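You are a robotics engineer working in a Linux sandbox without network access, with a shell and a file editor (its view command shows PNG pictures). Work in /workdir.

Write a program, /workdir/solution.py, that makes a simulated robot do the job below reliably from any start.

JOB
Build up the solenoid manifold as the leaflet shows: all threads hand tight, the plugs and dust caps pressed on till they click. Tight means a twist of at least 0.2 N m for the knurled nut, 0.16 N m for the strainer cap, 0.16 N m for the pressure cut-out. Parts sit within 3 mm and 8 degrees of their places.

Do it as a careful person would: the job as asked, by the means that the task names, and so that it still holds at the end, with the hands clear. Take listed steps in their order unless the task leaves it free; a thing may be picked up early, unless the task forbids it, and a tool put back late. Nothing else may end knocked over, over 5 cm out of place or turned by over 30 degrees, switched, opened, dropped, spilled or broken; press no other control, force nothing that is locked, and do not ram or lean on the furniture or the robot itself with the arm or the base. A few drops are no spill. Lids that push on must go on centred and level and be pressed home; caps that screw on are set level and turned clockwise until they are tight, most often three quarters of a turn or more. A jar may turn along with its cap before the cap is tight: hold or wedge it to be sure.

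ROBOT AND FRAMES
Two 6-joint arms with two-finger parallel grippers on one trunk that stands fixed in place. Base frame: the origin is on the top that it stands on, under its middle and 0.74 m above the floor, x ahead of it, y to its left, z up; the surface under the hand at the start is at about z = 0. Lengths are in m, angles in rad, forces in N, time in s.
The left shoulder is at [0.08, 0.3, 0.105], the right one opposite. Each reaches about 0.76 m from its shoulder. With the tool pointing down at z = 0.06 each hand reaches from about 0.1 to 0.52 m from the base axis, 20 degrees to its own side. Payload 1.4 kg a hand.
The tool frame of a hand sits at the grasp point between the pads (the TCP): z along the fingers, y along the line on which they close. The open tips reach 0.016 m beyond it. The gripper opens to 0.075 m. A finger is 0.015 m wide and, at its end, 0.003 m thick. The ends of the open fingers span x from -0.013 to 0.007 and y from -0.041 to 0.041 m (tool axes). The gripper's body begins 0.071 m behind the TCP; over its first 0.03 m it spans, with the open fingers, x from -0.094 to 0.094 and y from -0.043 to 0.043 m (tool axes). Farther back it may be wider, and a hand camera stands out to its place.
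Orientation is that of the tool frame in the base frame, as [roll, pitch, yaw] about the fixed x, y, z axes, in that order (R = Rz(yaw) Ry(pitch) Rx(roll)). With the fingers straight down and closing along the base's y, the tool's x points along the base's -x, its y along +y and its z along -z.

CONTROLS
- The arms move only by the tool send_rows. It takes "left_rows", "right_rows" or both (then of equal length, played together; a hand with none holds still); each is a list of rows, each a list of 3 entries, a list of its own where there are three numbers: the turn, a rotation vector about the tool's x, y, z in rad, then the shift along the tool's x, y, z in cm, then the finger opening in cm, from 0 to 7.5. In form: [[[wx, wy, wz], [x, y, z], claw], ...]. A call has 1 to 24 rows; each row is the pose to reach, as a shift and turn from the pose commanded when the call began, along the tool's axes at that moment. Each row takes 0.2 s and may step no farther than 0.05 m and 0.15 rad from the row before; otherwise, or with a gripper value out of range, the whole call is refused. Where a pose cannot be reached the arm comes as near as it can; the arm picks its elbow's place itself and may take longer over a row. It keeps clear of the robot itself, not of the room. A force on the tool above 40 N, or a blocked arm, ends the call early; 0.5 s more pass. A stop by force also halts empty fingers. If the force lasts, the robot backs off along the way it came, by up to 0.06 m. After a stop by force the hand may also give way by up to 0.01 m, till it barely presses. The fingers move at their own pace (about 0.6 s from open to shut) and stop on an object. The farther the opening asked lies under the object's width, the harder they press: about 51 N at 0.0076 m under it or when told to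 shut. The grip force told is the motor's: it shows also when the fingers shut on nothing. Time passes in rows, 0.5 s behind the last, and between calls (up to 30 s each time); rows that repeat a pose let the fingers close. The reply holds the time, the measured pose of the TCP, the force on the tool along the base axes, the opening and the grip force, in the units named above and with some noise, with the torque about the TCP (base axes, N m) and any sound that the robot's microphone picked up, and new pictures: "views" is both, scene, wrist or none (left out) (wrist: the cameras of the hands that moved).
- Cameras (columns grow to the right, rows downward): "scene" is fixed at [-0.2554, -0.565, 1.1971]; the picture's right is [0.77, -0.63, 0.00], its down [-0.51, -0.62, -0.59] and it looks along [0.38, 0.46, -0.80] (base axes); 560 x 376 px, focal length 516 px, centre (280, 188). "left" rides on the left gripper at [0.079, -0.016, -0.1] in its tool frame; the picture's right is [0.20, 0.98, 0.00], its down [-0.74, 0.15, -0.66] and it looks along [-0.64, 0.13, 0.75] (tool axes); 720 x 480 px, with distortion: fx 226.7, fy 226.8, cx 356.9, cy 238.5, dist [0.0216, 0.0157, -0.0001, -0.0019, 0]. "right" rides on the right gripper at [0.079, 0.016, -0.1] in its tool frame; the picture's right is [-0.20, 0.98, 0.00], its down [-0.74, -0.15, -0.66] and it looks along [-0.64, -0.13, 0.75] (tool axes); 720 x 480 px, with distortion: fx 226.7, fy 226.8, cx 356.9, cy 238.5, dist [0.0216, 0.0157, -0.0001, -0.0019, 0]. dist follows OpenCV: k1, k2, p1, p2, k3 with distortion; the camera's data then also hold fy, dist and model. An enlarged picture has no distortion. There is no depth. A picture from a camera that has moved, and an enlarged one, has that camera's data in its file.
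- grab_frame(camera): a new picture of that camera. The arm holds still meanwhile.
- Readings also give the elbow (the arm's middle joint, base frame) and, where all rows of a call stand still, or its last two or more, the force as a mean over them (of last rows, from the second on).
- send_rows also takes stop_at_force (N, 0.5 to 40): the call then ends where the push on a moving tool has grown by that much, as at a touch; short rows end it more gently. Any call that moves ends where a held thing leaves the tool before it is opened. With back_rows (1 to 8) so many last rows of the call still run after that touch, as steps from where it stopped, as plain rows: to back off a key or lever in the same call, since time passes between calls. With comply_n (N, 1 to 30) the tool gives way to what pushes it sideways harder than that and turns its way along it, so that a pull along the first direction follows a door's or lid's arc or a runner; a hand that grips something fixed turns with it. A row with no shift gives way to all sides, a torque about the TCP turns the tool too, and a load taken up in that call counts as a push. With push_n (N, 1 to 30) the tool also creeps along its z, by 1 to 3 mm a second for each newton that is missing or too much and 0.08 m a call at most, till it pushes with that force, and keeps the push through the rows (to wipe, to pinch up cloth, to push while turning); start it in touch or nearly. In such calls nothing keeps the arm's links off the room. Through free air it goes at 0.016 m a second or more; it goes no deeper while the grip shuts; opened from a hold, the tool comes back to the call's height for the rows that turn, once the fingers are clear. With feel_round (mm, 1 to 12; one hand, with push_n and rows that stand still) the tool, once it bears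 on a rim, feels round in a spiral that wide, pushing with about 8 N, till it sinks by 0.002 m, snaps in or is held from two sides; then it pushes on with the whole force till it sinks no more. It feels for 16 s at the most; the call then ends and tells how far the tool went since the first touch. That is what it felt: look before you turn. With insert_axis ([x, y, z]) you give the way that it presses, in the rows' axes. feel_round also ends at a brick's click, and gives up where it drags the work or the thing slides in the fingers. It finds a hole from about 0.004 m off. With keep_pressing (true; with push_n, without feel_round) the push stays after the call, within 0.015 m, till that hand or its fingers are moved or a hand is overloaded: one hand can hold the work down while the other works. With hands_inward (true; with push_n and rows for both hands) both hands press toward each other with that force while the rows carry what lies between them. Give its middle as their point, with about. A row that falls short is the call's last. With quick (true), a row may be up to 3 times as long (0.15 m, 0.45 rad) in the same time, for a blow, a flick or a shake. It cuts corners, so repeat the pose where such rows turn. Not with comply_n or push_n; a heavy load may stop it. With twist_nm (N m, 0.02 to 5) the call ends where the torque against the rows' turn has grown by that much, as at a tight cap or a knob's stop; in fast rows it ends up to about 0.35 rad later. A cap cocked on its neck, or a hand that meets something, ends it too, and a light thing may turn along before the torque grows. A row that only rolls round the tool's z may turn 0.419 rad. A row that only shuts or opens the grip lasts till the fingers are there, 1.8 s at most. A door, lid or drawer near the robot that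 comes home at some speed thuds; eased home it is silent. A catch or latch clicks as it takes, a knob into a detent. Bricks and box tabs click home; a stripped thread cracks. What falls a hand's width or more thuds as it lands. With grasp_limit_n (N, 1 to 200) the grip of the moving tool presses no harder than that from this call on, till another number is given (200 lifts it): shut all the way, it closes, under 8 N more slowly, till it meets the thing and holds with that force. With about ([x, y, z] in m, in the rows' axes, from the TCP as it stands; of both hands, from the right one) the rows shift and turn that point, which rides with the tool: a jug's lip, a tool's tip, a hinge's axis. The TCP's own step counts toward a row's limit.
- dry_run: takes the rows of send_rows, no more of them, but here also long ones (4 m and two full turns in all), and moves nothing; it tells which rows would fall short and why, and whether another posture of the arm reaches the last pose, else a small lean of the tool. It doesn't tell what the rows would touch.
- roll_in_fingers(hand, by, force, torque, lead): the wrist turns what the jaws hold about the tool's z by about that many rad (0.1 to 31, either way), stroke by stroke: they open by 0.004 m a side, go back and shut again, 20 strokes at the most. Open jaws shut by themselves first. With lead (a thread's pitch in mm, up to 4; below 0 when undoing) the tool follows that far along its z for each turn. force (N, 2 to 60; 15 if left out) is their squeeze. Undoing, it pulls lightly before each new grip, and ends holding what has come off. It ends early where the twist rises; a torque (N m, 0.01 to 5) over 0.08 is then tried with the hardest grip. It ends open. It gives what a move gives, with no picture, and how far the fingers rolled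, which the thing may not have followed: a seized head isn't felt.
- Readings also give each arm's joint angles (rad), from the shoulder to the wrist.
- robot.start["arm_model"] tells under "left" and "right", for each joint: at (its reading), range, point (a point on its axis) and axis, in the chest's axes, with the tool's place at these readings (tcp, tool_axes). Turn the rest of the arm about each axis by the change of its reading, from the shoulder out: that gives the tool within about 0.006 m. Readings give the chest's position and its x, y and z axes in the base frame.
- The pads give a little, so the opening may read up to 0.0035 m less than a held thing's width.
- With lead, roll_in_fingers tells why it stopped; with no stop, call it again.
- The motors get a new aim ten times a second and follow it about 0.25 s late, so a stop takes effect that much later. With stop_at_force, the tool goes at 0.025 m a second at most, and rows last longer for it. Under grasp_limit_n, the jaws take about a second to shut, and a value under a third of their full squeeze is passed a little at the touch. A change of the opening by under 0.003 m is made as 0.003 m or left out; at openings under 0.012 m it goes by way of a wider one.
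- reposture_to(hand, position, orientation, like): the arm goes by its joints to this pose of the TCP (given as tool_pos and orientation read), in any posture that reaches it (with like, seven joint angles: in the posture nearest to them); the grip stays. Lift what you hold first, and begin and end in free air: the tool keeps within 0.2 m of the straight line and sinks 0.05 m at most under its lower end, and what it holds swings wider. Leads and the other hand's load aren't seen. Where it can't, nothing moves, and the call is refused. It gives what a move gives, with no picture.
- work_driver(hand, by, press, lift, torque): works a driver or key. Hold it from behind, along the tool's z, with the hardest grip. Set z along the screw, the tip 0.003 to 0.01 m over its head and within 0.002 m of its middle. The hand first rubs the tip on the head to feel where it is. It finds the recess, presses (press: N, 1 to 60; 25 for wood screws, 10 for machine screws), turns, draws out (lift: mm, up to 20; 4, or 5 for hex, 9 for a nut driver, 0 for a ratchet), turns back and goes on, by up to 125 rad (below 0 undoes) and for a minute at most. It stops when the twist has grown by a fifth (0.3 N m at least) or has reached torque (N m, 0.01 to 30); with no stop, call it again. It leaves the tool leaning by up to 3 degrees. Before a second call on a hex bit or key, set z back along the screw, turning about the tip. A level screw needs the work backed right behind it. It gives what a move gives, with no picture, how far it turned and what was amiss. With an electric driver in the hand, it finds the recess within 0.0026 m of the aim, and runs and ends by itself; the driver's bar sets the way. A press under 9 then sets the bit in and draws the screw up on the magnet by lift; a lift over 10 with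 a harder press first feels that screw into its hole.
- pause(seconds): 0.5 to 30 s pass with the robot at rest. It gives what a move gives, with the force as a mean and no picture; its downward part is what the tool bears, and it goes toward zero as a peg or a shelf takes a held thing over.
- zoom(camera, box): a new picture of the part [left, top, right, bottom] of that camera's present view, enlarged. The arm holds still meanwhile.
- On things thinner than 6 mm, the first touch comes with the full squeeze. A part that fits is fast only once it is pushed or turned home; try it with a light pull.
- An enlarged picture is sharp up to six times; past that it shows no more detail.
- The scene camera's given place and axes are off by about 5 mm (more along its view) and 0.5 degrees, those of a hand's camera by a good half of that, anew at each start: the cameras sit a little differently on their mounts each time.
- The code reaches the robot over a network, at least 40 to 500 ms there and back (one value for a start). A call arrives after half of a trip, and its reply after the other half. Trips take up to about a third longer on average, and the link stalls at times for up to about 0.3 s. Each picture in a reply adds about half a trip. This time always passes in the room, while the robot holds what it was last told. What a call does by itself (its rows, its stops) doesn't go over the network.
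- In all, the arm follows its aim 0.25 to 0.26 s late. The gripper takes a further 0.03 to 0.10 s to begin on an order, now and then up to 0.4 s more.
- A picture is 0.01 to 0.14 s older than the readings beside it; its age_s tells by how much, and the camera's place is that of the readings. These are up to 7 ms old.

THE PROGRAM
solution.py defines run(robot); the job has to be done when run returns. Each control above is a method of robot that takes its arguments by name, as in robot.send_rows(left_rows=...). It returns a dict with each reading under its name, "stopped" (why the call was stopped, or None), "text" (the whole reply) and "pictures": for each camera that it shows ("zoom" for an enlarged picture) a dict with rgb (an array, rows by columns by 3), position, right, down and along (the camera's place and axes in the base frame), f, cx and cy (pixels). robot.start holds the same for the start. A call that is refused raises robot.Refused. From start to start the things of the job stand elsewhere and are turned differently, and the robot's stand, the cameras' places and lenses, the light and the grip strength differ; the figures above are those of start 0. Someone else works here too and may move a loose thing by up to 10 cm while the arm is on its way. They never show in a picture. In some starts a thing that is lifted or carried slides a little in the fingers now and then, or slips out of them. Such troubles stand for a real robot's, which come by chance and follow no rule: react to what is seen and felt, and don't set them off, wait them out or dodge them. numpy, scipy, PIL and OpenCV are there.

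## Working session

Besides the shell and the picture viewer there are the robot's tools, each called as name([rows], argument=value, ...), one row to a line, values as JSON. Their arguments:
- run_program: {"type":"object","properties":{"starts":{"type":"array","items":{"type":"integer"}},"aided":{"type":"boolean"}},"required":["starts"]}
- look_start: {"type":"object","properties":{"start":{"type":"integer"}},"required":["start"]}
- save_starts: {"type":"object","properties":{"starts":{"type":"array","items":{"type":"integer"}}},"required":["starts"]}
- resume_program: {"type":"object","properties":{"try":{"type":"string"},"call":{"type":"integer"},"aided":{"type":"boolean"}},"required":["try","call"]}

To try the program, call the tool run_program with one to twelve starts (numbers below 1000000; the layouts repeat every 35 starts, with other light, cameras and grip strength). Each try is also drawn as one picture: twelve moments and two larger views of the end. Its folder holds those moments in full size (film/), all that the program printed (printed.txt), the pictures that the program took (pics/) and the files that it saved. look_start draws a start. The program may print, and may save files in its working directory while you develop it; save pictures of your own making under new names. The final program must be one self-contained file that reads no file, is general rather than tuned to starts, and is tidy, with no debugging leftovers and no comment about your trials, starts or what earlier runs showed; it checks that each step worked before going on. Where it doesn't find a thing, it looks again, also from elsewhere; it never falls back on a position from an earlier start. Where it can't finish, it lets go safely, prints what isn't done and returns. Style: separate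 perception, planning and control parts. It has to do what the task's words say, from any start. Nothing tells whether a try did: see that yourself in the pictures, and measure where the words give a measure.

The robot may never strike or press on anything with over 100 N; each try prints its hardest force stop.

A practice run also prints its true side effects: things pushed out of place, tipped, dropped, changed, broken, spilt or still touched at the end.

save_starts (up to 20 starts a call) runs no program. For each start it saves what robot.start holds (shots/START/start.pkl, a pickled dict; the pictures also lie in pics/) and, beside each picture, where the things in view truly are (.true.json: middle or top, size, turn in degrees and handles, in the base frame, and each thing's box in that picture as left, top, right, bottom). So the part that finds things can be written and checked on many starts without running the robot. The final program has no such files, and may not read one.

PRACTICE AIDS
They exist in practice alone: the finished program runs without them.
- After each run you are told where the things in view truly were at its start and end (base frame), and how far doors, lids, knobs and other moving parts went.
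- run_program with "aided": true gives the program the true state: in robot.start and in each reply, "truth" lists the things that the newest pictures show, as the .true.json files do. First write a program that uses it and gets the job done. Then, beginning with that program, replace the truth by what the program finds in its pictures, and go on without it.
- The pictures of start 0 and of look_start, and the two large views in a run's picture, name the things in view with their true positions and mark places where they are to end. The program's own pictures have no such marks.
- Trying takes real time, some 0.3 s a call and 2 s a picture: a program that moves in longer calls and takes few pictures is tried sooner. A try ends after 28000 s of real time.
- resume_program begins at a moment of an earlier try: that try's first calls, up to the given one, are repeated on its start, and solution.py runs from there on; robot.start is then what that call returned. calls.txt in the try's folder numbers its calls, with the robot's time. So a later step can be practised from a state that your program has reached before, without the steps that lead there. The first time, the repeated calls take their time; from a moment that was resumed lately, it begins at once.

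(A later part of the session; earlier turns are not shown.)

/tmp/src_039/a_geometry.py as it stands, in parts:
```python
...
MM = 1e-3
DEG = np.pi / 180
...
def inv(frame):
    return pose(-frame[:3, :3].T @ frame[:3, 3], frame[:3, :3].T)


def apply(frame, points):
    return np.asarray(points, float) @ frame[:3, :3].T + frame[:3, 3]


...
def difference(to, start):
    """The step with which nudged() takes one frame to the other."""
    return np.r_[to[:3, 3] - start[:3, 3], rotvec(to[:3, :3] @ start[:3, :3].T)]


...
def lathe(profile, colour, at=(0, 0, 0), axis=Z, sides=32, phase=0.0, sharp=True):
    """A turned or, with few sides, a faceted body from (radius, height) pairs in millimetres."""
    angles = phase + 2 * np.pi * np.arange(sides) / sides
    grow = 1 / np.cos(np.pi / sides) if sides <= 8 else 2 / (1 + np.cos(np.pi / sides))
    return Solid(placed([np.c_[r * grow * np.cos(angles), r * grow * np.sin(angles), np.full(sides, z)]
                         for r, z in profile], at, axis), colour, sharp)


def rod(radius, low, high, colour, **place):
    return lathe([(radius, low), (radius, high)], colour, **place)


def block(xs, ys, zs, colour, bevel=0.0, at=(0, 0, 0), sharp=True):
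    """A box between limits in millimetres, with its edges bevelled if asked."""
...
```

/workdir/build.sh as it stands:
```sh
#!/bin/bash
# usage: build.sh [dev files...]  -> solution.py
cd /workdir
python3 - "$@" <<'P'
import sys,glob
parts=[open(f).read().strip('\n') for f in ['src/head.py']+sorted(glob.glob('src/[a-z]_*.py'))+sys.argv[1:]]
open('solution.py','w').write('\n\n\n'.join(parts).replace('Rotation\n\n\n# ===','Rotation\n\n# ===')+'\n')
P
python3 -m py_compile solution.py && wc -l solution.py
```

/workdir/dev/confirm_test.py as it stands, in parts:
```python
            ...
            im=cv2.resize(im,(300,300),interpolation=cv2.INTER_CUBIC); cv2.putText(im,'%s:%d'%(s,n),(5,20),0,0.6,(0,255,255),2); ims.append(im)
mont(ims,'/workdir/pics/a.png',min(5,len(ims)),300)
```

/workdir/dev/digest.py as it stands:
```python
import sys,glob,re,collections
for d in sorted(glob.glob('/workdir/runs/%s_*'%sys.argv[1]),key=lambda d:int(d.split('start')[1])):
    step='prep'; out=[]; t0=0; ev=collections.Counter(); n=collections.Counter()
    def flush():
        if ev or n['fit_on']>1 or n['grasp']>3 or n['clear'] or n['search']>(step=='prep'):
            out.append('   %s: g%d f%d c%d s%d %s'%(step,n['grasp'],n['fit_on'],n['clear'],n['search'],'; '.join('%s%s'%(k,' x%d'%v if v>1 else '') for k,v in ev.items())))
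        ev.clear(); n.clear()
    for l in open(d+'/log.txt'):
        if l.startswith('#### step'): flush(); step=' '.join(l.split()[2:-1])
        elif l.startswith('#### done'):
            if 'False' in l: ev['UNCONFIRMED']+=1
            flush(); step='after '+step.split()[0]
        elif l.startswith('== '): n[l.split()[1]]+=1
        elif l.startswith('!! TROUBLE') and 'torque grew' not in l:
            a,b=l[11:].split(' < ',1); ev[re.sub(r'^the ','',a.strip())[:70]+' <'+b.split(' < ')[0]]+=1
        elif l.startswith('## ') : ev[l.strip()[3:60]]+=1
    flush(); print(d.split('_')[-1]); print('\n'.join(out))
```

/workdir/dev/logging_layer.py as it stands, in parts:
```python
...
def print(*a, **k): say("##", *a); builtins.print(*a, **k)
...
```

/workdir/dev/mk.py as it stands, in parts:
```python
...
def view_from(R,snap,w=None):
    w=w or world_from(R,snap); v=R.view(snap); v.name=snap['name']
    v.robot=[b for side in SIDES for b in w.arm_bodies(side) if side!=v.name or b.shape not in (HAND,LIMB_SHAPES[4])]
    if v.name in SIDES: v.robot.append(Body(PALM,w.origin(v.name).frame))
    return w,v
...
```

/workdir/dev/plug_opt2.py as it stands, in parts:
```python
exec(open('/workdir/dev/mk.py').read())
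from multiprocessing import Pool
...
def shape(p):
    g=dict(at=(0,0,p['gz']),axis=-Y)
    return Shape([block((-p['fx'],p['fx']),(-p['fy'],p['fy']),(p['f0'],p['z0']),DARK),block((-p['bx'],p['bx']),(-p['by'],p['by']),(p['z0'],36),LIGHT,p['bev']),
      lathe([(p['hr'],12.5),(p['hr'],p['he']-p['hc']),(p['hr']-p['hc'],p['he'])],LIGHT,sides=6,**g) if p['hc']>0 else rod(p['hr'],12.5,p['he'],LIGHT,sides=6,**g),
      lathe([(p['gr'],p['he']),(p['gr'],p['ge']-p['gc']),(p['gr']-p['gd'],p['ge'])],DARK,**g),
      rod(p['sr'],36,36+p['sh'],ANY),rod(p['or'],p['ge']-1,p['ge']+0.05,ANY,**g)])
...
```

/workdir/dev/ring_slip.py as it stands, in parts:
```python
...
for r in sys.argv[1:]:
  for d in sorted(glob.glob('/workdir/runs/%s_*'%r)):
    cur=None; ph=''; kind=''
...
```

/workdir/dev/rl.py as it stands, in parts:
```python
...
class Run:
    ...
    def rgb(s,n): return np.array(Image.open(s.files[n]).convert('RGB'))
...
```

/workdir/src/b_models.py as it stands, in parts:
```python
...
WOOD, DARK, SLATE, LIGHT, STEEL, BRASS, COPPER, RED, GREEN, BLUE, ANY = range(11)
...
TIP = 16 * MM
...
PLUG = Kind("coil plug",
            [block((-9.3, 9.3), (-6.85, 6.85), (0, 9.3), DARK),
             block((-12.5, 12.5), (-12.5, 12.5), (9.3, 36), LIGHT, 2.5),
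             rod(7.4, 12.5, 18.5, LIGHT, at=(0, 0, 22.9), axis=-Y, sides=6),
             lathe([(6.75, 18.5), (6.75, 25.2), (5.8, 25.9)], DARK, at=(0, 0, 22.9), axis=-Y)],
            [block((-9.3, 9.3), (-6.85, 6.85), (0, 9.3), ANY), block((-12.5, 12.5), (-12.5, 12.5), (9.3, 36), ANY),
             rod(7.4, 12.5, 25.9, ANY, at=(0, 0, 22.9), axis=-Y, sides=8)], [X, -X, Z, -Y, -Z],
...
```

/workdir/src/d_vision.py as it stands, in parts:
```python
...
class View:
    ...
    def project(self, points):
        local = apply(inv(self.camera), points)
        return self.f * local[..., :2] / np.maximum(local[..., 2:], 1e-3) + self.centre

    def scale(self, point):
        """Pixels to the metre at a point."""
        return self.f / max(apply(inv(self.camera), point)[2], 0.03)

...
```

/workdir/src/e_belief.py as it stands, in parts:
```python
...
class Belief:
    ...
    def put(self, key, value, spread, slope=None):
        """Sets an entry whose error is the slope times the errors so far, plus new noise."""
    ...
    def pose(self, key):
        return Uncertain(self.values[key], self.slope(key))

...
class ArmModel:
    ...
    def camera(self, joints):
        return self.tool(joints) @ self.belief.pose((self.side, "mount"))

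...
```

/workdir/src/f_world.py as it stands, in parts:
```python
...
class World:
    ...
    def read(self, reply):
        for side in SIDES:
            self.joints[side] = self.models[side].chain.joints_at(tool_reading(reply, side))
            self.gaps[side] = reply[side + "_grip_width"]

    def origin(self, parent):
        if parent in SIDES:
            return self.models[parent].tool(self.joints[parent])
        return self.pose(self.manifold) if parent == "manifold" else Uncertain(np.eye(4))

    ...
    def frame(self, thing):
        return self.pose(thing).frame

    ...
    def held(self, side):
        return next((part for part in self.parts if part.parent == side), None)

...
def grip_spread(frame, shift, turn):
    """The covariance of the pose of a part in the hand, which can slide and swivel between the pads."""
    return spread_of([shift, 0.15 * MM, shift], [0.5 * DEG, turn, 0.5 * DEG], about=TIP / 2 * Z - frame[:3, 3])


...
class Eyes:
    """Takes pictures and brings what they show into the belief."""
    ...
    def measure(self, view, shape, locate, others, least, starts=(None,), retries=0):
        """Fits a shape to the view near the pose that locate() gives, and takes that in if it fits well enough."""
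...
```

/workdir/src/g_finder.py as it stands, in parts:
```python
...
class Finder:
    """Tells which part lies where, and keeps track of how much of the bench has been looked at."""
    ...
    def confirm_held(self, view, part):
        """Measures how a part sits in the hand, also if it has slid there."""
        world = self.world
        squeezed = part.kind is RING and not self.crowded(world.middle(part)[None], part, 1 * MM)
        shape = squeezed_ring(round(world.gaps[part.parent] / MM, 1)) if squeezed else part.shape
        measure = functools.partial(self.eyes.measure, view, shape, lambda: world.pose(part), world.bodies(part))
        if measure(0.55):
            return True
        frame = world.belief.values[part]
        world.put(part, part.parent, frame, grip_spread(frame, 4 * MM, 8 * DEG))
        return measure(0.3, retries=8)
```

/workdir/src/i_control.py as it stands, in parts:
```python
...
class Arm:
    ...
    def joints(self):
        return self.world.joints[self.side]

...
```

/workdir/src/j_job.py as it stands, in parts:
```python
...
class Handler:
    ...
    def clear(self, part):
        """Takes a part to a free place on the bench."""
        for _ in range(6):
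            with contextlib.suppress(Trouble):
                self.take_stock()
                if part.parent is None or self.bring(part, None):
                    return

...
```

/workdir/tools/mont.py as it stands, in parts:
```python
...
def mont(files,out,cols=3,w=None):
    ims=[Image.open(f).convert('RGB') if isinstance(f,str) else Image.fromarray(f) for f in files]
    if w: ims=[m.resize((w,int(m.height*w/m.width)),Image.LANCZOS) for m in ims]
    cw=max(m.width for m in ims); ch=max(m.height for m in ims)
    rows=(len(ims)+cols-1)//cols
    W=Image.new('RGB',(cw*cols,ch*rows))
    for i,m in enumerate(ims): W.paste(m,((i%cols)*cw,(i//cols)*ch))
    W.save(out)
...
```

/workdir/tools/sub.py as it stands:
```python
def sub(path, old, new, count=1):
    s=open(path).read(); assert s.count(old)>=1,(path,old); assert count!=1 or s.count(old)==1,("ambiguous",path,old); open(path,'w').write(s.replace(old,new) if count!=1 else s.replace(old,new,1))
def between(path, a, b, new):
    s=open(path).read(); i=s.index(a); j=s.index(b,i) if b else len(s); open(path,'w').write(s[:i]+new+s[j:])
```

```bash
cd /workdir && awk '/#### step 17 /{a=1} a{print}' runs/040_start179/log.txt | awk '/== inspect coil plug \[165.  *87/{b=1} b{print}' | grep -vE "miss|arrive" | sed 's/  */ /g; s/{.grasp_limit_n.: \([0-9]*\)}/G\1/' | cut -c1-130 | head -120
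```

```text
== inspect coil plug [165. 87. 18.] 2239s
[1039 2245s] send r 24 gap 56.8 g 0.0 F [1.0, 1.6, -1.4] T [-0.05, -0.02, -0.01] 
[1040 2249s] send l 18 G50 gap 75.0 g 0.1 F [0.8, -0.6, 0.4] T [0.02, 0.0, 0.01] 
[1041] zoom left
 cand 1041 [165. 87.] coil plug up [0. 0. 1.] m752 q0.54 LEAN cpu 3.3
 fit left coil plug q0.59 n433 s0.1 | 0.9 -0.0 1.1 -0.0 -2.9 0.1
 plan coil plug cpu 0.0 l(0.169 0.090) t-17 o9 c0.8 | l(0.300 0.179) t0 o4 c0.9
== grasp coil plug [167.9 90.3 18.1] 2249s
[1042 2255s] send l 4 G50 gap 43.0 g 0.0 F [0.2, -0.3, 0.3] T [0.0, 0.04, -0.03] 
[1043] zoom left
 fit left coil plug q0.45 n551 s1.8 | 1.1 0.8 -0.3 0.0 -0.3 0.3
[1044 2257s] send l 4 gap 43.0 g 0.0 F [0.2, -0.8, 1.2] T [-0.03, 0.02, -0.05] 
[1045] zoom left
 fit left coil plug q0.39 n552 s0.4 | 0.7 0.1 -0.8 -0.1 -0.2 0.1
 presence coil plug 0.71
[1046 2259s] send l 3 gap 43.0 g 0.1 F [-0.1, -1.3, 1.8] T [0.03, 0.05, 0.01] 
[1047 2261s] send l 6 gap 43.0 g 0.1 F [0.6, -0.1, 1.3] T [0.02, 0.02, 0.02] 
[1048 2262s] send l 3 gap 43.0 g 0.1 F [0.4, 0.0, 0.7] T [0.03, -0.01, 0.03] 
[1049 2264s] send l 1 G30 gap 24.6 g 26.6 F [0.0, -0.7, -0.5] T [0.04, 0.0, -0.01] 
[1050 2266s] send l 6 gap 24.6 g 26.2 F [0.8, 0.2, -1.5] T [-0.02, 0.02, 0.02] 
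[1051 2267s] send l 1 G30 gap 24.6 g 26.2 F [-0.2, 0.3, -2.4] T [-0.02, -0.01, 0.0] 
 plan coil plug cpu 0.0 l(0.299 0.179) t0 o4 c0.9
== carry coil plug [167.2 91.8 59.5] 2267s
[1052 2270s] send l 9 gap 24.6 g 26.2 F [-2.5, 0.8, -1.1] T [0.04, -0.05, 0.06] 
[1053] zoom left
 fit left manifold q0.69 n537 s0.4 | 0.1 -0.0 0.2 -0.1 -0.0 0.2
[1054] zoom left
 fit left manifold q0.60 n588 s0.2 | -0.2 0.0 0.1 -0.0 0.1 0.0
 fit left red coil q0.69 n354 s0.1 | 0.1 0.1 -0.2 0.4 0.2 -0.0
 fit left coil plug q0.40 n441 s3.3 | -1.1 0.0 -1.9 0.1 1.9 0.3
 fit left coil plug q0.31 n453 s0.6 | -0.1 -0.2 -1.3 -0.5 -2.3 0.2
== fit_on coil plug [293.2 180.9 112.9] 2270s
[1055 2275s] send l 6 gap 24.6 g 26.1 F [0.1, -0.7, -0.1] T [0.04, 0.02, 0.0] 
[1056 2277s] send l 3 gap 24.6 g 26.1 F [-2.5, 0.5, -1.4] T [0.03, -0.02, 0.01] 
[1057 2278s] send l 3 gap 24.6 g 25.9 F [0.6, 0.4, -0.7] T [0.0, -0.01, -0.01] 
 AT hover [ 0.5 0.5 82.8] tilt [-0.2 0.1] turn 0.00
[1058] zoom left
 fit left manifold q0.60 n564 s0.3 | -0.2 -0.2 0.1 -0.0 0.0 -0.0
 fit left red coil q0.51 n277 s0.5 | -0.3 -0.1 0.1 -0.5 0.5 -0.1
 fit left coil plug q0.32 n460 s0.6 | -0.3 -0.1 1.0 -0.3 -0.3 0.2
 fit left coil plug q0.39 n431 s1.1 | -2.4 0.2 0.4 0.7 6.7 0.4
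[1059 2282s] send l 5 gap 24.6 g 25.5 F [1.1, 0.2, 0.5] T [-0.03, 0.02, -0.03] 
[1060 2284s] send l 3 gap 24.6 g 26.6 F [1.2, -1.0, 0.6] T [0.0, 0.07, 0.05] 
[1061 2285s] send l 3 gap 24.6 g 25.6 F [1.6, -0.3, 0.0] T [-0.03, 0.02, 0.02] 
 AT hover [ 0.2 -0.2 80. ] tilt [-0.1 0.2] turn -0.00
[1062 2287s] send l 6 gap 24.6 g 25.6 F [3.4, -0.8, 5.2] T [0.11, 0.04, 0.01] 
 AT lower [ 0. -1.1 76.2] tilt [ 0. -0.2] turn 0.00
[1063] zoom left
 fit left manifold q0.60 n672 s2.3 | 0.6 -0.7 0.1 -0.0 -0.1 -0.2
 fit left red coil q0.64 n297 s1.1 | -0.4 -0.1 0.1 0.2 0.2 0.2
 fit left coil plug q0.40 n439 s0.4 | -0.3 -0.1 0.4 -0.2 0.3 0.2
 fit left coil plug q0.39 n435 s0.3 | -0.5 -0.1 0.1 -0.1 1.3 0.2
[1064 2290s] send l 3 gap 24.6 g 26.1 F [1.3, 0.2, 4.7] T [0.07, 0.07, -0.02] 
 AT lower [-0.5 -1.9 76.4] tilt [-0.2 -0.6] turn 0.00
[1065 2291s] send l 1 G100 gap 24.4 g 53.2 F [2.5, -0.1, 4.0] T [0.09, 0.05, -0.02] 
[1066 2293s] send l 4 gap 24.4 g 53.1 F [-0.3, 0.0, 10.2] T [0.15, 0.01, -0.06] 
[1067 2295s] send l 4 gap 24.2 g 52.4 F [-0.7, 0.0, 17.7] T [0.24, 0.08, -0.04] 
[1068 2296s] send l 4 gap 24.2 g 52.0 F [0.6, -0.2, 25.2] T [0.19, 0.07, -0.03] 
[1069 2298s] send l 4 gap 24.2 g 51.8 F [1.7, -1.0, 32.9] T [0.1, 0.1, 0.01] 
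[1070 2300s] send l 5 gap 24.2 g 52.2 F [1.3, -0.8, 3.8] T [0.07, 0.06, 0.03] 
 AT press False [-0.6 -1.5 76.1] tilt [-0. -0.9] turn 0.00
[1071 2302s] send l 1 gap 33.1 g 0.0 F [-0.5, -0.3, -0.5] T [0.03, -0.03, 0.0] 
[1072 2303s] send l 4 gap 33.1 g 0.0 F [-0.6, -0.3, -1.5] T [-0.01, -0.03, -0.01] 
[1073 2305s] send l 3 gap 33.1 g 0.0 F [-2.4, 0.1, -1.7] T [-0.03, -0.02, 0.02] 
[1074 2306s] send l 3 gap 33.1 g 0.0 F [-1.6, 0.7, -1.3] T [-0.03, -0.02, -0.02] 
[1075 2308s] send l 1 G30 gap 0.7 g 0.2 F [-0.2, -0.1, -0.1] T [0.03, -0.01, 0.05] 
[1076 2310s] send l 4 gap 0.7 g 0.1 F [0.5, -1.0, 0.3] T [-0.01, 0.0, 0.01] 
[1077 2311s] send l 3 gap 0.7 g 0.0 F [1.5, -1.1, 1.2] T [0.08, 0.05, -0.02] 
[1078 2313s] send l 5 gap 0.7 g 0.1 F [3.1, -1.0, 6.1] T [-0.01, -0.07, 0.04] 
[1079 2315s] send l 4 gap 0.7 g 0.0 F [2.1, 0.0, 14.8] T [-0.02, 0.06, 0.02] 
[1080 2316s] send l 4 gap 0.7 g 0.0 F [-1.2, 1.3, 19.7] T [0.02, -0.08, -0.06] 
[1081 2318s] send l 4 gap 0.7 g 0.1 F [-1.4, -0.4, 25.9] T [0.06, -0.12, -0.02] 
[1082 2320s] send l 4 gap 0.7 g 0.1 F [0.6, 0.1, 33.1] T [0.02, -0.07, -0.04] 
[1083 2324s] send l 17 gap 0.7 g 0.1 F [-4.0, 0.4, 32.5] T [0.1, -0.04, -0.05] 
[1084 2328s] send l 16 gap 0.7 g 0.0 F [-0.5, -0.5, 33.0] T [0.16, 0.07, -0.02] 
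[1085 2330s] send l 5 gap 0.7 g 0.0 F [-4.6, 2.0, 0.6] T [0.08, -0.03, -0.03] 
[1086 2331s] send l 4 gap 0.7 g 0.0 F [-0.9, 0.8, -1.6] T [0.02, -0.05, 0.01] 
[1087 2332s] send l 1 gap 32.9 g 0.1 F [0.4, -0.8, -0.3] T [0.02, 0.02, 0.0] 
== looks_seated coil plug [293. 180.2 87. ] 2332s
[1088] zoom left
 fit left manifold q0.58 n650 s2.0 | 0.1 0.7 -0.0 0.1 -0.0 0.1
 fit left coil plug q0.40 n481 s6.0 | 0.4 -0.0 9.2 0.2 0.4 0.2
 fit left coil plug q0.48 n481 s0.4 | -0.2 0.1 8.2 0.7 4.5 0.1
 presence coil plug 0.21
[1089 2338s] send l 12 G50 gap 74.5 g 0.1 F [0.8, -0.1, 0.7] T [0.01, -0.01, 0.01] 
[1090] zoom left
 fit left manifold q0.71 n484 s1.2 | 0.3 -0.8 -0.4 -0.0 0.0 -0.2
 fit left coil plug q0.13 n454 s1.3 | 0.4 0.3 3.5 0.1 0.4 -0.7
 fit left coil plug q0.13 n456 s0.2 | 0.1 -0.0 4.7 -0.9 1.0 -1.1
 presence coil plug 0.31
[1091 2344s] send l 16 G50 gap 74.5 g 0.1 F [3.4, -1.3, 2.4] T [0.01, 0.06, -0.08] 
[1092] zoom left
 fit left manifold q0.59 n611 s0.5 | 0.6 0.8 0.2 0.1 -0.0 0.1
 fit left coil plug q0.25 n459 s8.5 | 0.1 -1.0 9.7 0.6 0.7 0.0
 fit left coil plug q0.37 n443 s1.3 | -0.6 -0.4 8.0 2.9 6.1 0.4
 presence coil plug 0.24
 SEATED coil plug True [ 72. -39.1 69. ] [ 0. 0. -0.] sd 4.0 TRUTH coil plug [0.297, 0.178, 0.095] y-98.0 t29 [0.069, 0.12]
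 plan coil plug cpu 0.0 l(0.300 0.179) t0 o4 c0.9
== grasp coil plug [292.9 180.1 87. ] 2344s
[1093 2348s] send l 6 G50 gap 32.7 g 0.0 F [-0.1, -0.6, 1.1] T [0.07, 0.02, 0.03] 
[1094] zoom left
 fit left coil plug q0.42 n558 s6.1 | 1.3 -0.3 8.3 0.4 0.5 0.0
 presence coil plug 0.21
[1095 2350s] send l 3 gap 32.7 g 0.1 F [-0.7, -0.5, 0.8] T [0.05, 0.01, 0.02] 
[1096 2351s] send l 3 gap 32.7 g 0.0 F [-0.7, -0.8, 0.4] T [-0.01, 0.02, 0.04] 
[1097] zoom left
 fit left coil plug q0.43 n560 s6.3 | 1.4 -0.5 7.8 0.4 0.9 0.1
 presence coil plug 0.19
[1098 2353s] send l 3 gap 32.7 g 0.0 F [-0.3, 0.3, 0.8] T [0.02, 0.0, -0.01] 
[1099 2355s] send l 6 gap 32.7 g 0.1 F [0.2, 0.3, 0.7] T [0.02, 0.04, -0.03] 
[1100 2357s] send l 4 gap 32.7 g 0.1 F [0.9, -0.2, 0.7] T [0.02, 0.02, -0.05] 
[1101 2358s] send l 3 gap 32.7 g 0.2 F [1.9, -0.1, 0.8] T [-0.02, 0.05, 0.02] 
[1102 2360s] send l 3 gap 32.7 g 0.1 F [-0.1, -0.5, -0.5] T [0.02, 0.02, 0.01] 
[1103 2361s] send l 3 gap 32.7 g 0.1 F [-0.6, 0.6, -1.2] T [-0.02, 0.01, 0.01] 
[1104 2362s] send l 1 G30 gap 24.6 g 25.8 F [-1.7, -0.2, 0.2] T [0.0, 0.01, -0.04] 
== fit_on coil plug [292.9 180.1 87. ] 2362s
[1105 2364s] send l 4 gap 24.6 g 25.9 F [-1.0, 1.0, -0.6] T [0.0, -0.02, 0.03] 
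 AT lower [ 0.3 1.2 71. ] tilt [-0.2 -0.2] turn 0.00
[1106 2365s] send l 1 G100 gap 24.2 g 52.0 F [-0.6, 1.2, -0.6] T [-0.01, -0.02, 0.01] 
[1107 2367s] send l 5 gap 24.2 g 52.3 F [0.8, 0.1, 4.7] T [-0.07, 0.01, 0.05] 
```

```bash
cd /workdir && python3 - <<'E'
exec(open('tools/sub.py').read())
sub('src/b_models.py','''            [block((-9.3, 9.3), (-6.85, 6.85), (0, 9.3), DARK),
             block((-12.5, 12.5), (-12.5, 12.5), (9.3, 36), LIGHT, 2.5),
             rod(7.4, 12.5, 18.5, LIGHT, at=(0, 0, 22.9), axis=-Y, sides=6),
             lathe([(6.75, 18.5), (6.75, 25.2), (5.8, 25.9)], DARK, at=(0, 0, 22.9), axis=-Y)],
''','''            [block((-9.6, 9.6), (-6.8, 6.8), (0, 9.2), DARK),
             block((-12.5, 12.5), (-12.5, 12.5), (9.2, 36), LIGHT, 2.5), rod(2.7, 36, 36.7, ANY),
             lathe([(7.3, 12.5), (7.3, 18.05), (6.25, 19.1)], LIGHT, at=(0, 0, 22.9), axis=-Y, sides=6),
             lathe([(6.7, 19.1), (6.7, 24.85), (5.8, 25.9)], DARK, at=(0, 0, 22.9), axis=-Y),
             rod(2.8, 24.9, 25.95, ANY, at=(0, 0, 22.9), axis=-Y)],
''')
E
./build.sh dev/logging_layer.py; cat dev/lib2.py | head -20; python3 dev/confirm_test.py 040 179:1041
```

```text
2781 solution.py
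import sys,pickle,time,json,glob,os
sys.path.insert(0,'/workdir/tools')
from mont import mont
for _f in ['src/head.py']+sorted(glob.glob('src/[a-z]_*.py',root_dir='/workdir')): exec(compile(open('/workdir/'+_f).read(),_f,'exec'))
exec(open('/workdir/dev/ba1.py').read())
   ev 0.054 q0.75 n538   ev -0.039 q0.32 n509
 179 1041 coil plug [0. 0. 1.] m787 q0.64 was 0.54 raw 0.75 left [165.5  89.6  18. ]
```

```bash
cd /workdir && grep -h "SEATED" runs/0{27,33,38,39,40}_*/log.txt | awk '{k=""; for(i=2;i<=NF;i++){ if($i=="True"||$i=="False"){k=k" "$i; break}; k=k" "$i}; u=($0 ~ /sd 4.0/)?" unmeasured":""; c[k u]++} END{for(k in c) print c[k], k}' | sort -k2; for r in 027 033 038 039 040; do python3 dev/digest.py $r | grep -E "start|f[2-9] " | grep -B1 -E "f[2-9] " | grep -v "^--" | cut -c1-170; done
```

```text
59  blue coil True
60  blue dust cap True
172  coil plug True
4  coil plug True unmeasured
59  green coil True
38  knurled nut False
180  knurled nut True
1  knurled nut True unmeasured
60  mesh strainer True
81  pressure cut-out True
59  red coil True
60  red dust cap True
23  seal ring False
179  seal ring True
73  strainer cap True
start0
   4 strainer cap: g2 f2 c0 s0 
   8 seal ring: g3 f2 c2 s1 seal ring is not to be seen in the hand <carry x2; seal ring is not where it was <inspect; stopped in row 3 (left hand): the held thing left t
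start1
   5 pressure cut-out: g4 f2 c0 s0 
   12 knurled nut: g2 f2 c0 s0 
start2
   12 knurled nut: g2 f2 c0 s0 
   13 knurled nut: g2 f2 c0 s0 knurled nut catches on its seat <lower
start3
   5 pressure cut-out: g3 f2 c1 s0 arm fell short <send x3
   12 knurled nut: g2 f2 c0 s0 
   13 knurled nut: g3 f2 c0 s0 
start4
   5 pressure cut-out: g3 f2 c0 s1 stopped in row 6 (left hand): the held thing left the tool; the comman <send
   13 knurled nut: g2 f2 c0 s0 
   14 knurled nut: g3 f2 c0 s0 
start5
   12 knurled nut: g3 f4 c1 s0 knurled nut catches on its seat <lower x2
   13 knurled nut: g2 f2 c0 s0 
   14 knurled nut: g3 f2 c0 s0 
start6
   4 strainer cap: g2 f2 c0 s0 
   6 seal ring: g2 f2 c0 s0 seal ring catches on its seat <lower
   14 knurled nut: g2 f2 c0 s0 
start7
   4 strainer cap: g2 f2 c0 s0 
   14 knurled nut: g2 f2 c0 s0 
start8
   13 knurled nut: g2 f2 c0 s0 
start9
   4 strainer cap: g1 f2 c0 s0 strainer cap catches on its seat <lower
   13 knurled nut: g2 f2 c0 s0 
   14 knurled nut: g3 f4 c1 s0 knurled nut catches on its seat <lower x2
start12
   6 seal ring: g2 f2 c1 s0 seal ring catches on its seat <lower; seal ring is not to be seen in the hand <carry
   8 seal ring: g4 f2 c1 s3 seal ring is not to be seen in the hand <carry x2; seal ring is not where it was <inspect; seal ring has moved <grasp; seal ring did not stay 
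start13
   5 pressure cut-out: g4 f2 c1 s0 
   7 seal ring: g4 f5 c1 s2 a pose is out of reach <joints_for; seal ring catches on its seat <lower; seal ring did not stay on its seat <looks_seated x2
   13 knurled nut: g2 f2 c0 s0 
   14 knurled nut: g5 f3 c0 s1 stopped in row 6 (left hand): the held thing left the tool; the comman <send
start10
   5 pressure cut-out: g5 f2 c1 s0 arm fell short <send
   12 knurled nut: g2 f2 c0 s0 
start14
   2 red dust cap: g2 f2 c0 s0 a pose is out of reach <joints_for
   4 strainer cap: g2 f2 c0 s0 
   5 pressure cut-out: g4 f2 c0 s0 
   7 seal ring: g3 f2 c1 s1 stopped in row 6 (left hand): the held thing left the tool; the comman <send; seal ring catches on its seat <lower
start15
   5 pressure cut-out: g4 f2 c0 s0 
start16
   4 strainer cap: g2 f2 c0 s0 
   14 knurled nut: g2 f2 c0 s0 
start17
   4 strainer cap: g2 f2 c0 s0 
   6 seal ring: g2 f4 c1 s0 a pose is out of reach <joints_for; seal ring catches on its seat <lower x2
start18
   12 knurled nut: g2 f2 c0 s0 
start19
   7 seal ring: g3 f3 c1 s1 seal ring did not stay on its seat <looks_seated; seal ring catches on its seat <lower
start39
   5 pressure cut-out: g3 f2 c0 s0 
   13 knurled nut: g2 f2 c0 s0 
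   14 knurled nut: g3 f2 c0 s0 
start43
   5 pressure cut-out: g4 f2 c0 s0 
start48
   4 strainer cap: g2 f2 c0 s0 
   5 pressure cut-out: g4 f2 c1 s0 
start105
   12 knurled nut: g2 f2 c0 s0 
start106
   14 knurled nut: g2 f2 c0 s0 
   15 coil plug: g4 f2 c0 s0 a pose is out of reach <joints_for
start107
   6 seal ring: g2 f2 c0 s0 seal ring catches on its seat <lower
   16 coil plug: g3 f2 c0 s0 coil plug catches on its seat <lower
start108
   5 pressure cut-out: g3 f2 c0 s0 
   7 seal ring: g1 f2 c0 s0 seal ring has shifted between the fingers <fit_on
start109
   6 seal ring: g2 f2 c0 s1 stopped in row 7 (left hand): the held thing left the tool; the comman <send
   8 seal ring: g1 f2 c0 s0 seal ring catches on its seat <lower
start111
   4 strainer cap: g2 f3 c0 s0 strainer cap catches on its seat <lower
   13 knurled nut: g2 f2 c0 s0 
start112
   5 pressure cut-out: g4 f2 c0 s0 
   13 knurled nut: g2 f2 c0 s0 
start113
   5 pressure cut-out: g5 f2 c0 s1 stopped in row 6 (left hand): the held thing left the tool; the comman <send
   13 knurled nut: g2 f2 c0 s0 
start114
   12 knurled nut: g2 f2 c0 s0 
   13 knurled nut: g3 f2 c0 s0 
   14 knurled nut: g2 f2 c0 s0 
start122
   8 seal ring: g15 f2 c1 s2 stopped in row 4 (left hand): the held thing left the tool; the comman <send; seal ring catches on its seat <lower; stopped in row 5 (right h
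   14 knurled nut: g2 f2 c0 s0 
start124
   6 seal ring: g2 f3 c1 s0 seal ring catches on its seat <lower; seal ring has shifted between the fingers <fit_on
   14 knurled nut: g8 f2 c0 s0 arm fell short <send x11
start140
   5 pressure cut-out: g4 f2 c0 s0 
start150
   4 strainer cap: g2 f2 c0 s0 
   13 knurled nut: g2 f2 c0 s0 
   14 knurled nut: g2 f2 c0 s0 
start151
   4 strainer cap: g3 f2 c0 s0 
   14 knurled nut: g3 f2 c0 s0 
start152
   5 pressure cut-out: g3 f2 c0 s0 
   7 seal ring: g2 f2 c0 s0 seal ring catches on its seat <lower
start153
   5 pressure cut-out: g4 f2 c1 s0 
start154
   7 seal ring: g2 f3 c1 s0 a pose is out of reach <joints_for x2; seal ring catches on its seat <lower
start155
   5 pressure cut-out: g4 f2 c0 s0 
   8 seal ring: g2 f2 c0 s1 stopped in row 7 (left hand): the held thing left the tool; the comman <send
start156
   7 seal ring: g1 f2 c0 s0 a pose is out of reach <joints_for
   13 knurled nut: g2 f2 c0 s0 
start158
   4 strainer cap: g2 f2 c0 s0 strainer cap catches on its seat <lower
   13 knurled nut: g2 f2 c0 s0 
start159
   14 knurled nut: g5 f2 c0 s0 arm fell short <send x3
start140
   5 pressure cut-out: g6 f2 c0 s1 stopped in row 6 (right hand): the held thing left the tool; the comma <send
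   12 knurled nut: g2 f2 c0 s0 
start176
   4 strainer cap: g2 f2 c0 s0 
   5 pressure cut-out: g4 f2 c0 s0 
start177
   6 seal ring: g3 f3 c0 s0 seal ring catches on its seat <lower
start179
   5 pressure cut-out: g3 f2 c0 s0 
   17 coil plug: g7 f4 c0 s0 coil plug has moved <grasp; UNCONFIRMED
start180
   4 strainer cap: g2 f2 c0 s1 
start182
   5 pressure cut-out: g4 f2 c0 s0 
   6 seal ring: g2 f2 c0 s0 seal ring catches on its seat <lower
start184
   7 seal ring: g1 f2 c0 s0 a pose is out of reach <joints_for
start188
   12 knurled nut: g2 f2 c0 s0 
   14 knurled nut: g2 f2 c0 s0 
   17 coil plug: g4 f3 c1 s0 coil plug catches on its seat <lower x2
start192
   14 knurled nut: g2 f2 c0 s0 
start193
   4 strainer cap: g3 f2 c0 s0 
   11 red coil: g2 f2 c0 s0 red coil catches on its seat <lower
```

```bash
cd /workdir && python3 - <<'E'
# how good are the in-hand fits in recent runs? list those whose last fit in a view is under 0.5
import glob,pickle,collections,numpy as np
st=collections.defaultdict(list); low=[]
for d in sorted(glob.glob('runs/03[89]_*')+glob.glob('runs/040_*')):
    rec=pickle.load(open(d+'/rec.pkl','rb')); last={}
    for f in rec['fits']:
        if any(n==f['shape'] and p==f['name'] and np.linalg.norm(fr[:3,3]-f['frame'][:3,3])<0.03 for n,p,fr in f['things']): last[f['call']]=f
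    for c,f in last.items():
        st[f['shape']].append(f['quality'])
        if f['quality']<0.45: low.append((f['shape'],d[5:8],d.split('start')[1],c,round(f['quality'],2)))
for k,v in st.items(): print(k,len(v),np.percentile(v,[0,2,10,50]).round(2))
for k in st: 
    L=[l for l in low if l[0]==k]; print(k,len(L),' '.join('%s/%s:%d(%.2f)'%l[1:] for l in L[:14]))
E
```

```text
green coil 113 [0.63 0.68 0.73 0.79]
mesh strainer 118 [0.5  0.52 0.61 0.72]
red dust cap 114 [0.46 0.63 0.72 0.79]
blue dust cap 110 [0.66 0.72 0.76 0.85]
strainer cap 115 [0.59 0.63 0.73 0.8 ]
pressure cut-out 172 [0.49 0.56 0.62 0.74]
seal ring 383 [0.39 0.54 0.61 0.74]
blue coil 106 [0.55 0.59 0.63 0.73]
red coil 123 [0.54 0.58 0.62 0.69]
knurled nut 343 [0.44 0.59 0.68 0.8 ]
coil plug 508 [0.3  0.38 0.44 0.55]
green coil 0 
mesh strainer 0 
red dust cap 0 
blue dust cap 0 
strainer cap 0 
pressure cut-out 0 
seal ring 2 039/152:490(0.43) 039/152:492(0.39)
blue coil 0 
red coil 0 
knurled nut 2 038/114:745(0.44) 040/184:765(0.44)
coil plug 63 038/106:1011(0.42) 038/106:1015(0.35) 038/107:1394(0.35) 038/107:1417(0.44) 038/107:1440(0.44) 038/107:1489(0.44) 038/109:1092(0.43) 038/109:1206(0.44) 038/110:1087(0.35) 038/110:1125(0.43) 038/111:952(0.45) 038/111:1029(0.33) 038/111:1111(0.41) 038/112:1187(0.40)
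```

```bash
cd /workdir && python3 - <<'E'
exec(open('tools/sub.py').read())
sub('src/g_finder.py','''        """Measures how a part sits in the hand, also if it has slid there."""''','''        """Measures how a part sits in the hand, also if it has slid or swivelled there."""''')
sub('src/g_finder.py','''        frame = world.belief.values[part]
        world.put(part, part.parent, frame, grip_spread(frame, 4 * MM, 8 * DEG))
        return measure(0.3, retries=8)
''','''        frame, tool, pads = world.belief.values[part], world.origin(part.parent).frame, pose(TIP / 2 * Z)
        world.put(part, part.parent, frame, grip_spread(frame, 4 * MM, 10 * DEG))
        swivels = [tool @ pads @ pose(turn=angle * DEG * Y) @ inv(pads) @ frame for angle in range(-30, 31, 10)]
        return measure(0.3, starts=[None, *swivels], retries=8)
''')
E
cat > dev/held_test.py <<'E'
# held_test.py KIND LIMIT RUNS.. -> measures held parts afresh in the pictures where the fit was under LIMIT
import sys,multiprocessing as mp
exec(open('/workdir/dev/mk.py').read())
name,limit=sys.argv[1],float(sys.argv[2])
_bf=best_fit; LAST=[]
def best_fit(*a):
    r=_bf(*a); LAST.append(r); return r
def one(d):
    R=Run(d); last={}; out=[]
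    for f in R.fits:
        if f['shape']==name and any(n==f['shape'] and p==f['name'] and np.linalg.norm(fr[:3,3]-f['frame'][:3,3])<0.03 for n,p,fr in f['things']): last.setdefault(f['call'],[]).append(f)
    for c,fs in last.items():
        if fs[-1]['quality']>=limit: continue
        w,v=view_from(R,fs[0]); p=w.held(v.name); fr=w.belief.values[p]; w.put(p,p.parent,fr,grip_spread(fr,0.8*MM,2*DEG))
        class Rb: start=R.rec['start']
        E=Eyes(Rb,w); v.joints=w.joints[v.name]; v.aim=inv(E.camera(v.name).frame)@v.camera
        LAST.clear(); ok=Finder(E).confirm_held(v,p); f=LAST[-1]; tool=w.origin(v.name).frame
        dd=difference(inv(tool)@f.frame,inv(tool)@fs[-1]['frame'])
        im=v.rgb.copy()
        for q,s in zip(f.pixels,f.seen): cv2.circle(im,(int(round(q[0])),int(round(q[1]))),1,(0,255,0) if s>0.3 else (255,0,255),-1)
        cc=np.int32(v.project(apply(f.frame,p.kind.hull.middle))); h=int(1.5*p.shape.radius*v.scale(f.frame[:3,3])); im=np.pad(im,((h,h),(h,h),(0,0)))[cc[1]:cc[1]+2*h,cc[0]:cc[0]+2*h]
        tag='%s/%s:%d'%(os.path.basename(d)[:3],d.split('start')[1],c); im=cv2.resize(im,(300,300),interpolation=cv2.INTER_CUBIC); cv2.putText(im,tag+' %.2f'%f.quality,(5,20),0,0.6,(0,255,255),2)
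        out.append((f.quality,fs[-1]['quality'],tag,ok,len(LAST),dd,im))
    return out
with mp.Pool(os.cpu_count()) as P: res=sum(P.map(one,sum((sorted(glob.glob('/workdir/runs/%s_*'%r)) for r in sys.argv[3:]),[]),1),[])
res.sort(key=lambda r:r[0]); print(len(res),'new',np.percentile([r[0] for r in res],[0,10,50]).round(2),'old',np.percentile([r[1] for r in res],[0,10,50]).round(2))
for r in res[:8]+[r for r in res[8:] if abs(r[5][4])>4*DEG][:12]: print(r[2],'q%.2f was %.2f'%r[:2],r[3],r[4],(r[5][:3]/MM).round(1),(r[5][3:]/DEG).round(1))
mont([r[6] for r in res[:8]],'/workdir/pics/a.png',4,300)
E
nproc; export OMP_NUM_THREADS=1 OPENBLAS_NUM_THREADS=1; time python3 dev/held_test.py "coil plug" 0.48 038 039 040
```

```text
2
107 new [0.34 0.44 0.53] old [0.3  0.38 0.45]
038/111:1029 q0.34 was 0.33 True 2 [0.1 0.  0. ] [0.  0.7 0. ]
040/181:985 q0.35 was 0.30 True 2 [ 0.1  0.  -0.1] [ 0.   0.2 -0. ]
040/181:1063 q0.41 was 0.36 True 2 [-0.1 -0.  -0.1] [ 0.1 -0.6 -0.1]
040/177:1111 q0.41 was 0.35 True 2 [-0.   0.  -0.2] [ 0.1 -0.3 -0.1]
039/151:1158 q0.42 was 0.34 True 2 [-0.1 -0.1  0.2] [-0.   0.3  0. ]
038/107:1394 q0.42 was 0.35 True 2 [-0.1  0.  -0. ] [ 0.  -0.5 -0.1]
038/114:1093 q0.42 was 0.39 True 2 [-0.  -0.   0.1] [ 0.   0.2 -0. ]
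038/111:1111 q0.43 was 0.41 True 2 [-0.1  0.1 -0.1] [ 0.1 -0.5 -0. ]
039/152:1036 q0.54 was 0.48 True 2 [-3.3  0.3  0.5] [-0.3 -6.8  0.4]
039/152:1034 q0.54 was 0.43 True 2 [-3.5 -0.   0.5] [ 0.2 -7.2  0.3]
038/110:1087 q0.60 was 0.35 True 2 [ 4.7 -0.2 -0.5] [ 0.2 12.1  0.3]
038/107:1417 q0.66 was 0.44 True 2 [-3.3  0.  -0. ] [ 0.1 -7.4  0.2]
040/179:1058 q0.68 was 0.39 True 2 [ 4.6 -0.2 -0.6] [ 0.7 12.3  0.4]
040/179:1054 q0.68 was 0.31 True 2 [ 7.1 -0.3 -0.4] [ 0.8 19.6  0.2]
039/153:92 q0.70 was 0.45 True 2 [-3.5  0.2 -0.4] [  0.8 -10.1   0.3]
040/179:1063 q0.71 was 0.39 True 2 [ 4.2 -0.1 -0.8] [ 0.5 11.1  0.4]
real	0m39.253s
user	1m14.754s
sys	0m0.821s
```

View /workdir/pics/a.png

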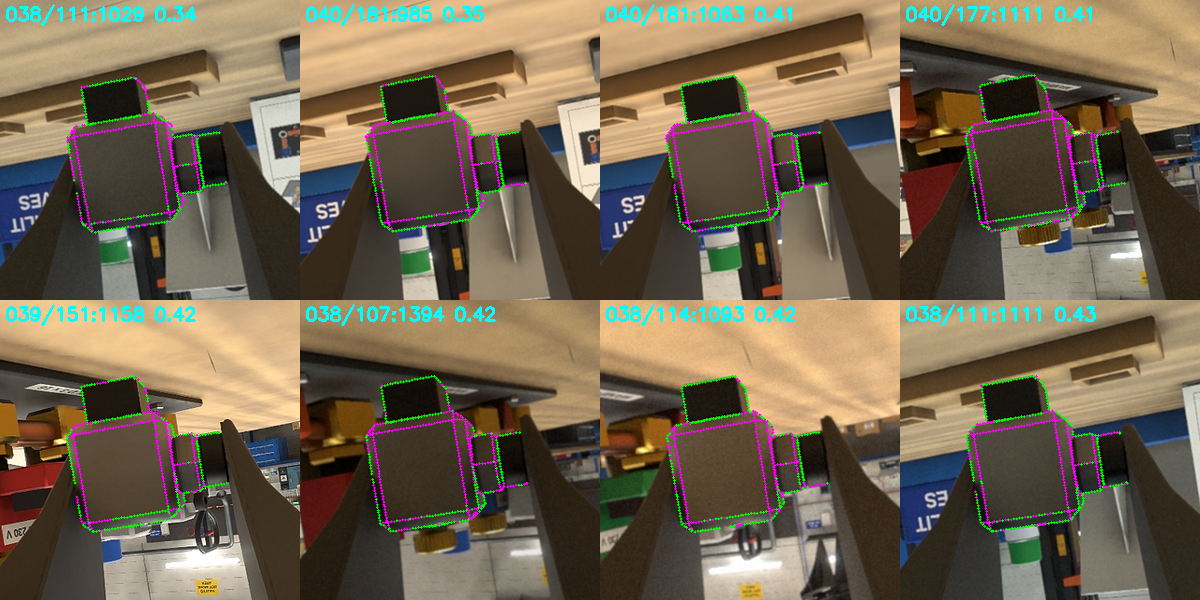

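```bash
cd /workdir && grep -h "LEAN" runs/0{38,39,40}_*/log.txt | awk '{q=$(NF-3); sub("q","",q); if (q>0.33) print}' | wc -l; for d in runs/0{33,38,39,40}_*; do grep -h "LEAN" $d/log.txt | awk -v d=${d#runs/} '{q=$(NF-3); sub("q","",q); if (q>0.33) print d, $0}' | sed 's/  */ /g; s/ cpu.*//; s/_start/\//; s/ cand /:/'; done | head -70
```

```text
71
033/10:981 [186. -81.] coil plug up [0. 0. 1.] m675 q0.59 LEAN
033/11:37 [360. 462.] red coil up [0. 1. 0.] m288 q0.74 LEAN
033/11:911 [207. 192.] coil plug up [0. 0. 1.] m735 q0.56 LEAN
033/14:79 [ 99. -168.] seal ring up [-1. 0. 0.] m182 q0.41 LEAN
033/14:92 [360. 171.] seal ring up [1. 0. 1.] m171 q0.35 LEAN
033/14:1141 [ 417. -396.] coil plug up [0. 0. 1.] m721 q0.57 LEAN
033/15:71 [ -93. -363.] seal ring up [1. 0. 0.] m285 q0.57 LEAN
033/15:1014 [228. 171.] coil plug up [0. 0. 1.] m729 q0.59 LEAN
033/15:1082 [186. 3.] coil plug up [0. 0. 1.] m607 q0.59 LEAN
033/16:68 [-102. -378.] seal ring up [1. 0. 0.] m283 q0.44 LEAN
033/17:61 [-96. 399.] mesh strainer up [1. 0. 1.] m408 q0.45 LEAN
033/18:1084 [207. -39.] coil plug up [0. 0. 1.] m680 q0.55 LEAN
033/19:64 [276. 420.] green coil up [0. 0. 1.] m1390 q0.69 LEAN
033/19:401 [297. 258.] seal ring up [1. 0. 0.] m189 q0.40 LEAN
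033/19:1119 [165. 108.] coil plug up [0. 0. 1.] m718 q0.58 LEAN
033/19:1294 [186. 129.] coil plug up [0. 0. 1.] m746 q0.56 LEAN
033/39:965 [228. 465.] coil plug up [0. 0. 1.] m717 q0.56 LEAN
033/43:36 [ 399. -255.] coil plug up [ 0. -1. 0.] m709 q0.59 LEAN
033/43:943 [ 402. -259.] coil plug up [ 0. -1. 0.] m642 q0.63 LEAN
033/48:30 [396. 339.] coil plug up [1. 0. 0.] m618 q0.62 LEAN
033/48:306 [296. 188.] coil plug up [1. 0. 0.] m283 q0.38 LEAN
033/48:1207 [249. 444.] coil plug up [0. 0. 1.] m613 q0.55 LEAN
038/105:207 [348. -3.] coil plug up [1. 0. 0.] m426 q0.35 LEAN
038/105:225 [ -90. -366.] mesh strainer up [1. 0. 1.] m227 q0.44 LEAN
038/105:966 [228. 402.] coil plug up [0. 0. 1.] m756 q0.53 LEAN
038/106:992 [228. 24.] coil plug up [0. 0. 1.] m649 q0.54 LEAN
038/106:1098 [165. 45.] coil plug up [0. 0. 1.] m745 q0.59 LEAN
038/107:1402 [228. 66.] coil plug up [0. 0. 1.] m644 q0.56 LEAN
038/108:29 [ 33. 861.] seal ring up [1. 0. 0.] m163 q0.39 LEAN
038/108:543 [ 33. 867.] seal ring up [1. 0. 0.] m163 q0.43 LEAN
038/108:687 [ 165. -420.] seal ring up [1. 0. 0.] m299 q0.52 LEAN
038/108:703 [ 30. 867.] seal ring up [1. 0. 0.] m161 q0.43 LEAN
038/108:758 [ 30. 864.] seal ring up [1. 0. 0.] m162 q0.41 LEAN
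038/109:371 [348. 321.] seal ring up [1. 0. 1.] m105 q0.39 LEAN
038/109:1102 [207. 192.] coil plug up [0. 0. 1.] m757 q0.55 LEAN
038/109:1185 [165. 87.] coil plug up [0. 0. 1.] m760 q0.57 LEAN
038/110:1072 [186. 108.] coil plug up [0. 0. 1.] m744 q0.55 LEAN
038/111:29 [270. 276.] seal ring up [1. 0. 0.] m125 q0.38 LEAN
038/113:37 [ 402. -267.] coil plug up [ 0. -1. 0.] m674 q0.56 LEAN
038/113:969 [ 400. -260.] coil plug up [ 0. -1. 0.] m651 q0.67 LEAN
038/114:74 [-111. 393.] seal ring up [1. 0. 0.] m248 q0.51 LEAN
038/122:572 [198. 348.] coil plug up [0. 0. 1.] m656 q0.34 LEAN
038/124:41 [ 60. 147.] mesh strainer up [ 0. 0. -1.] m270 q0.39 LEAN
038/124:1068 [312. 549.] coil plug up [0. 0. 1.] m747 q0.62 LEAN
038/124:1425 [186. 129.] coil plug up [0. 0. 1.] m763 q0.60 LEAN
038/124:1507 [186. 129.] coil plug up [0. 1. 1.] m704 q0.71 LEAN
039/143:397 [348. 549.] seal ring up [1. 0. 1.] m257 q0.68 LEAN
039/143:401 [350. 550.] seal ring up [1. 0. 0.] m218 q0.54 LEAN
039/143:415 [348. 552.] seal ring up [1. 0. 1.] m218 q0.39 LEAN
039/148:42 [ 393. -252.] coil plug up [ 0. -1. 0.] m676 q0.64 LEAN
039/148:56 [ 408. -273.] coil plug up [ 0. -1. 0.] m671 q0.53 LEAN
039/148:915 [ 400. -261.] coil plug up [ 0. -1. 0.] m623 q0.63 LEAN
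039/151:997 [207. 108.] coil plug up [0. 0. 1.] m621 q0.55 LEAN
039/151:1167 [207. 87.] coil plug up [0. 0. 1.] m750 q0.60 LEAN
039/152:1021 [249. 423.] coil plug up [0. 0. 1.] m624 q0.55 LEAN
039/152:1099 [228. 255.] coil plug up [0. 0. 1.] m770 q0.55 LEAN
039/153:30 [309. 189.] coil plug up [1. 0. 0.] m586 q0.47 LEAN
039/153:56 [396. 336.] coil plug up [1. 0. 0.] m722 q0.60 LEAN
039/153:57 [303. 183.] coil plug up [1. 0. 0.] m873 q0.68 LEAN
039/153:282 [297. 184.] coil plug up [1. 0. 0.] m381 q0.42 LEAN
039/153:1018 [228. 423.] coil plug up [0. 0. 1.] m735 q0.56 LEAN
039/154:1001 [165. -18.] coil plug up [0. 0. 1.] m740 q0.58 LEAN
039/155:1067 [ 54. -411.] seal ring up [1. 0. 0.] m272 q0.52 LEAN
039/156:70 [ -99. -378.] mesh strainer up [ 1. 0. -1.] m303 q0.47 LEAN
039/156:1120 [207. 45.] coil plug up [0. 0. 1.] m765 q0.60 LEAN
039/156:1204 [207. 45.] coil plug up [0. 0. 1.] m728 q0.52 LEAN
039/159:28 [498. 648.] coil plug up [0. 1. 1.] m332 q0.41 LEAN
039/159:383 [498. 642.] mesh strainer up [ 0. 0. -1.] m278 q0.42 LEAN
039/159:1239 [186. 129.] coil plug up [0. 0. 1.] m614 q0.56 LEAN
039/159:1314 [186. 129.] coil plug up [0. 0. 1.] m771 q0.54 LEAN
```

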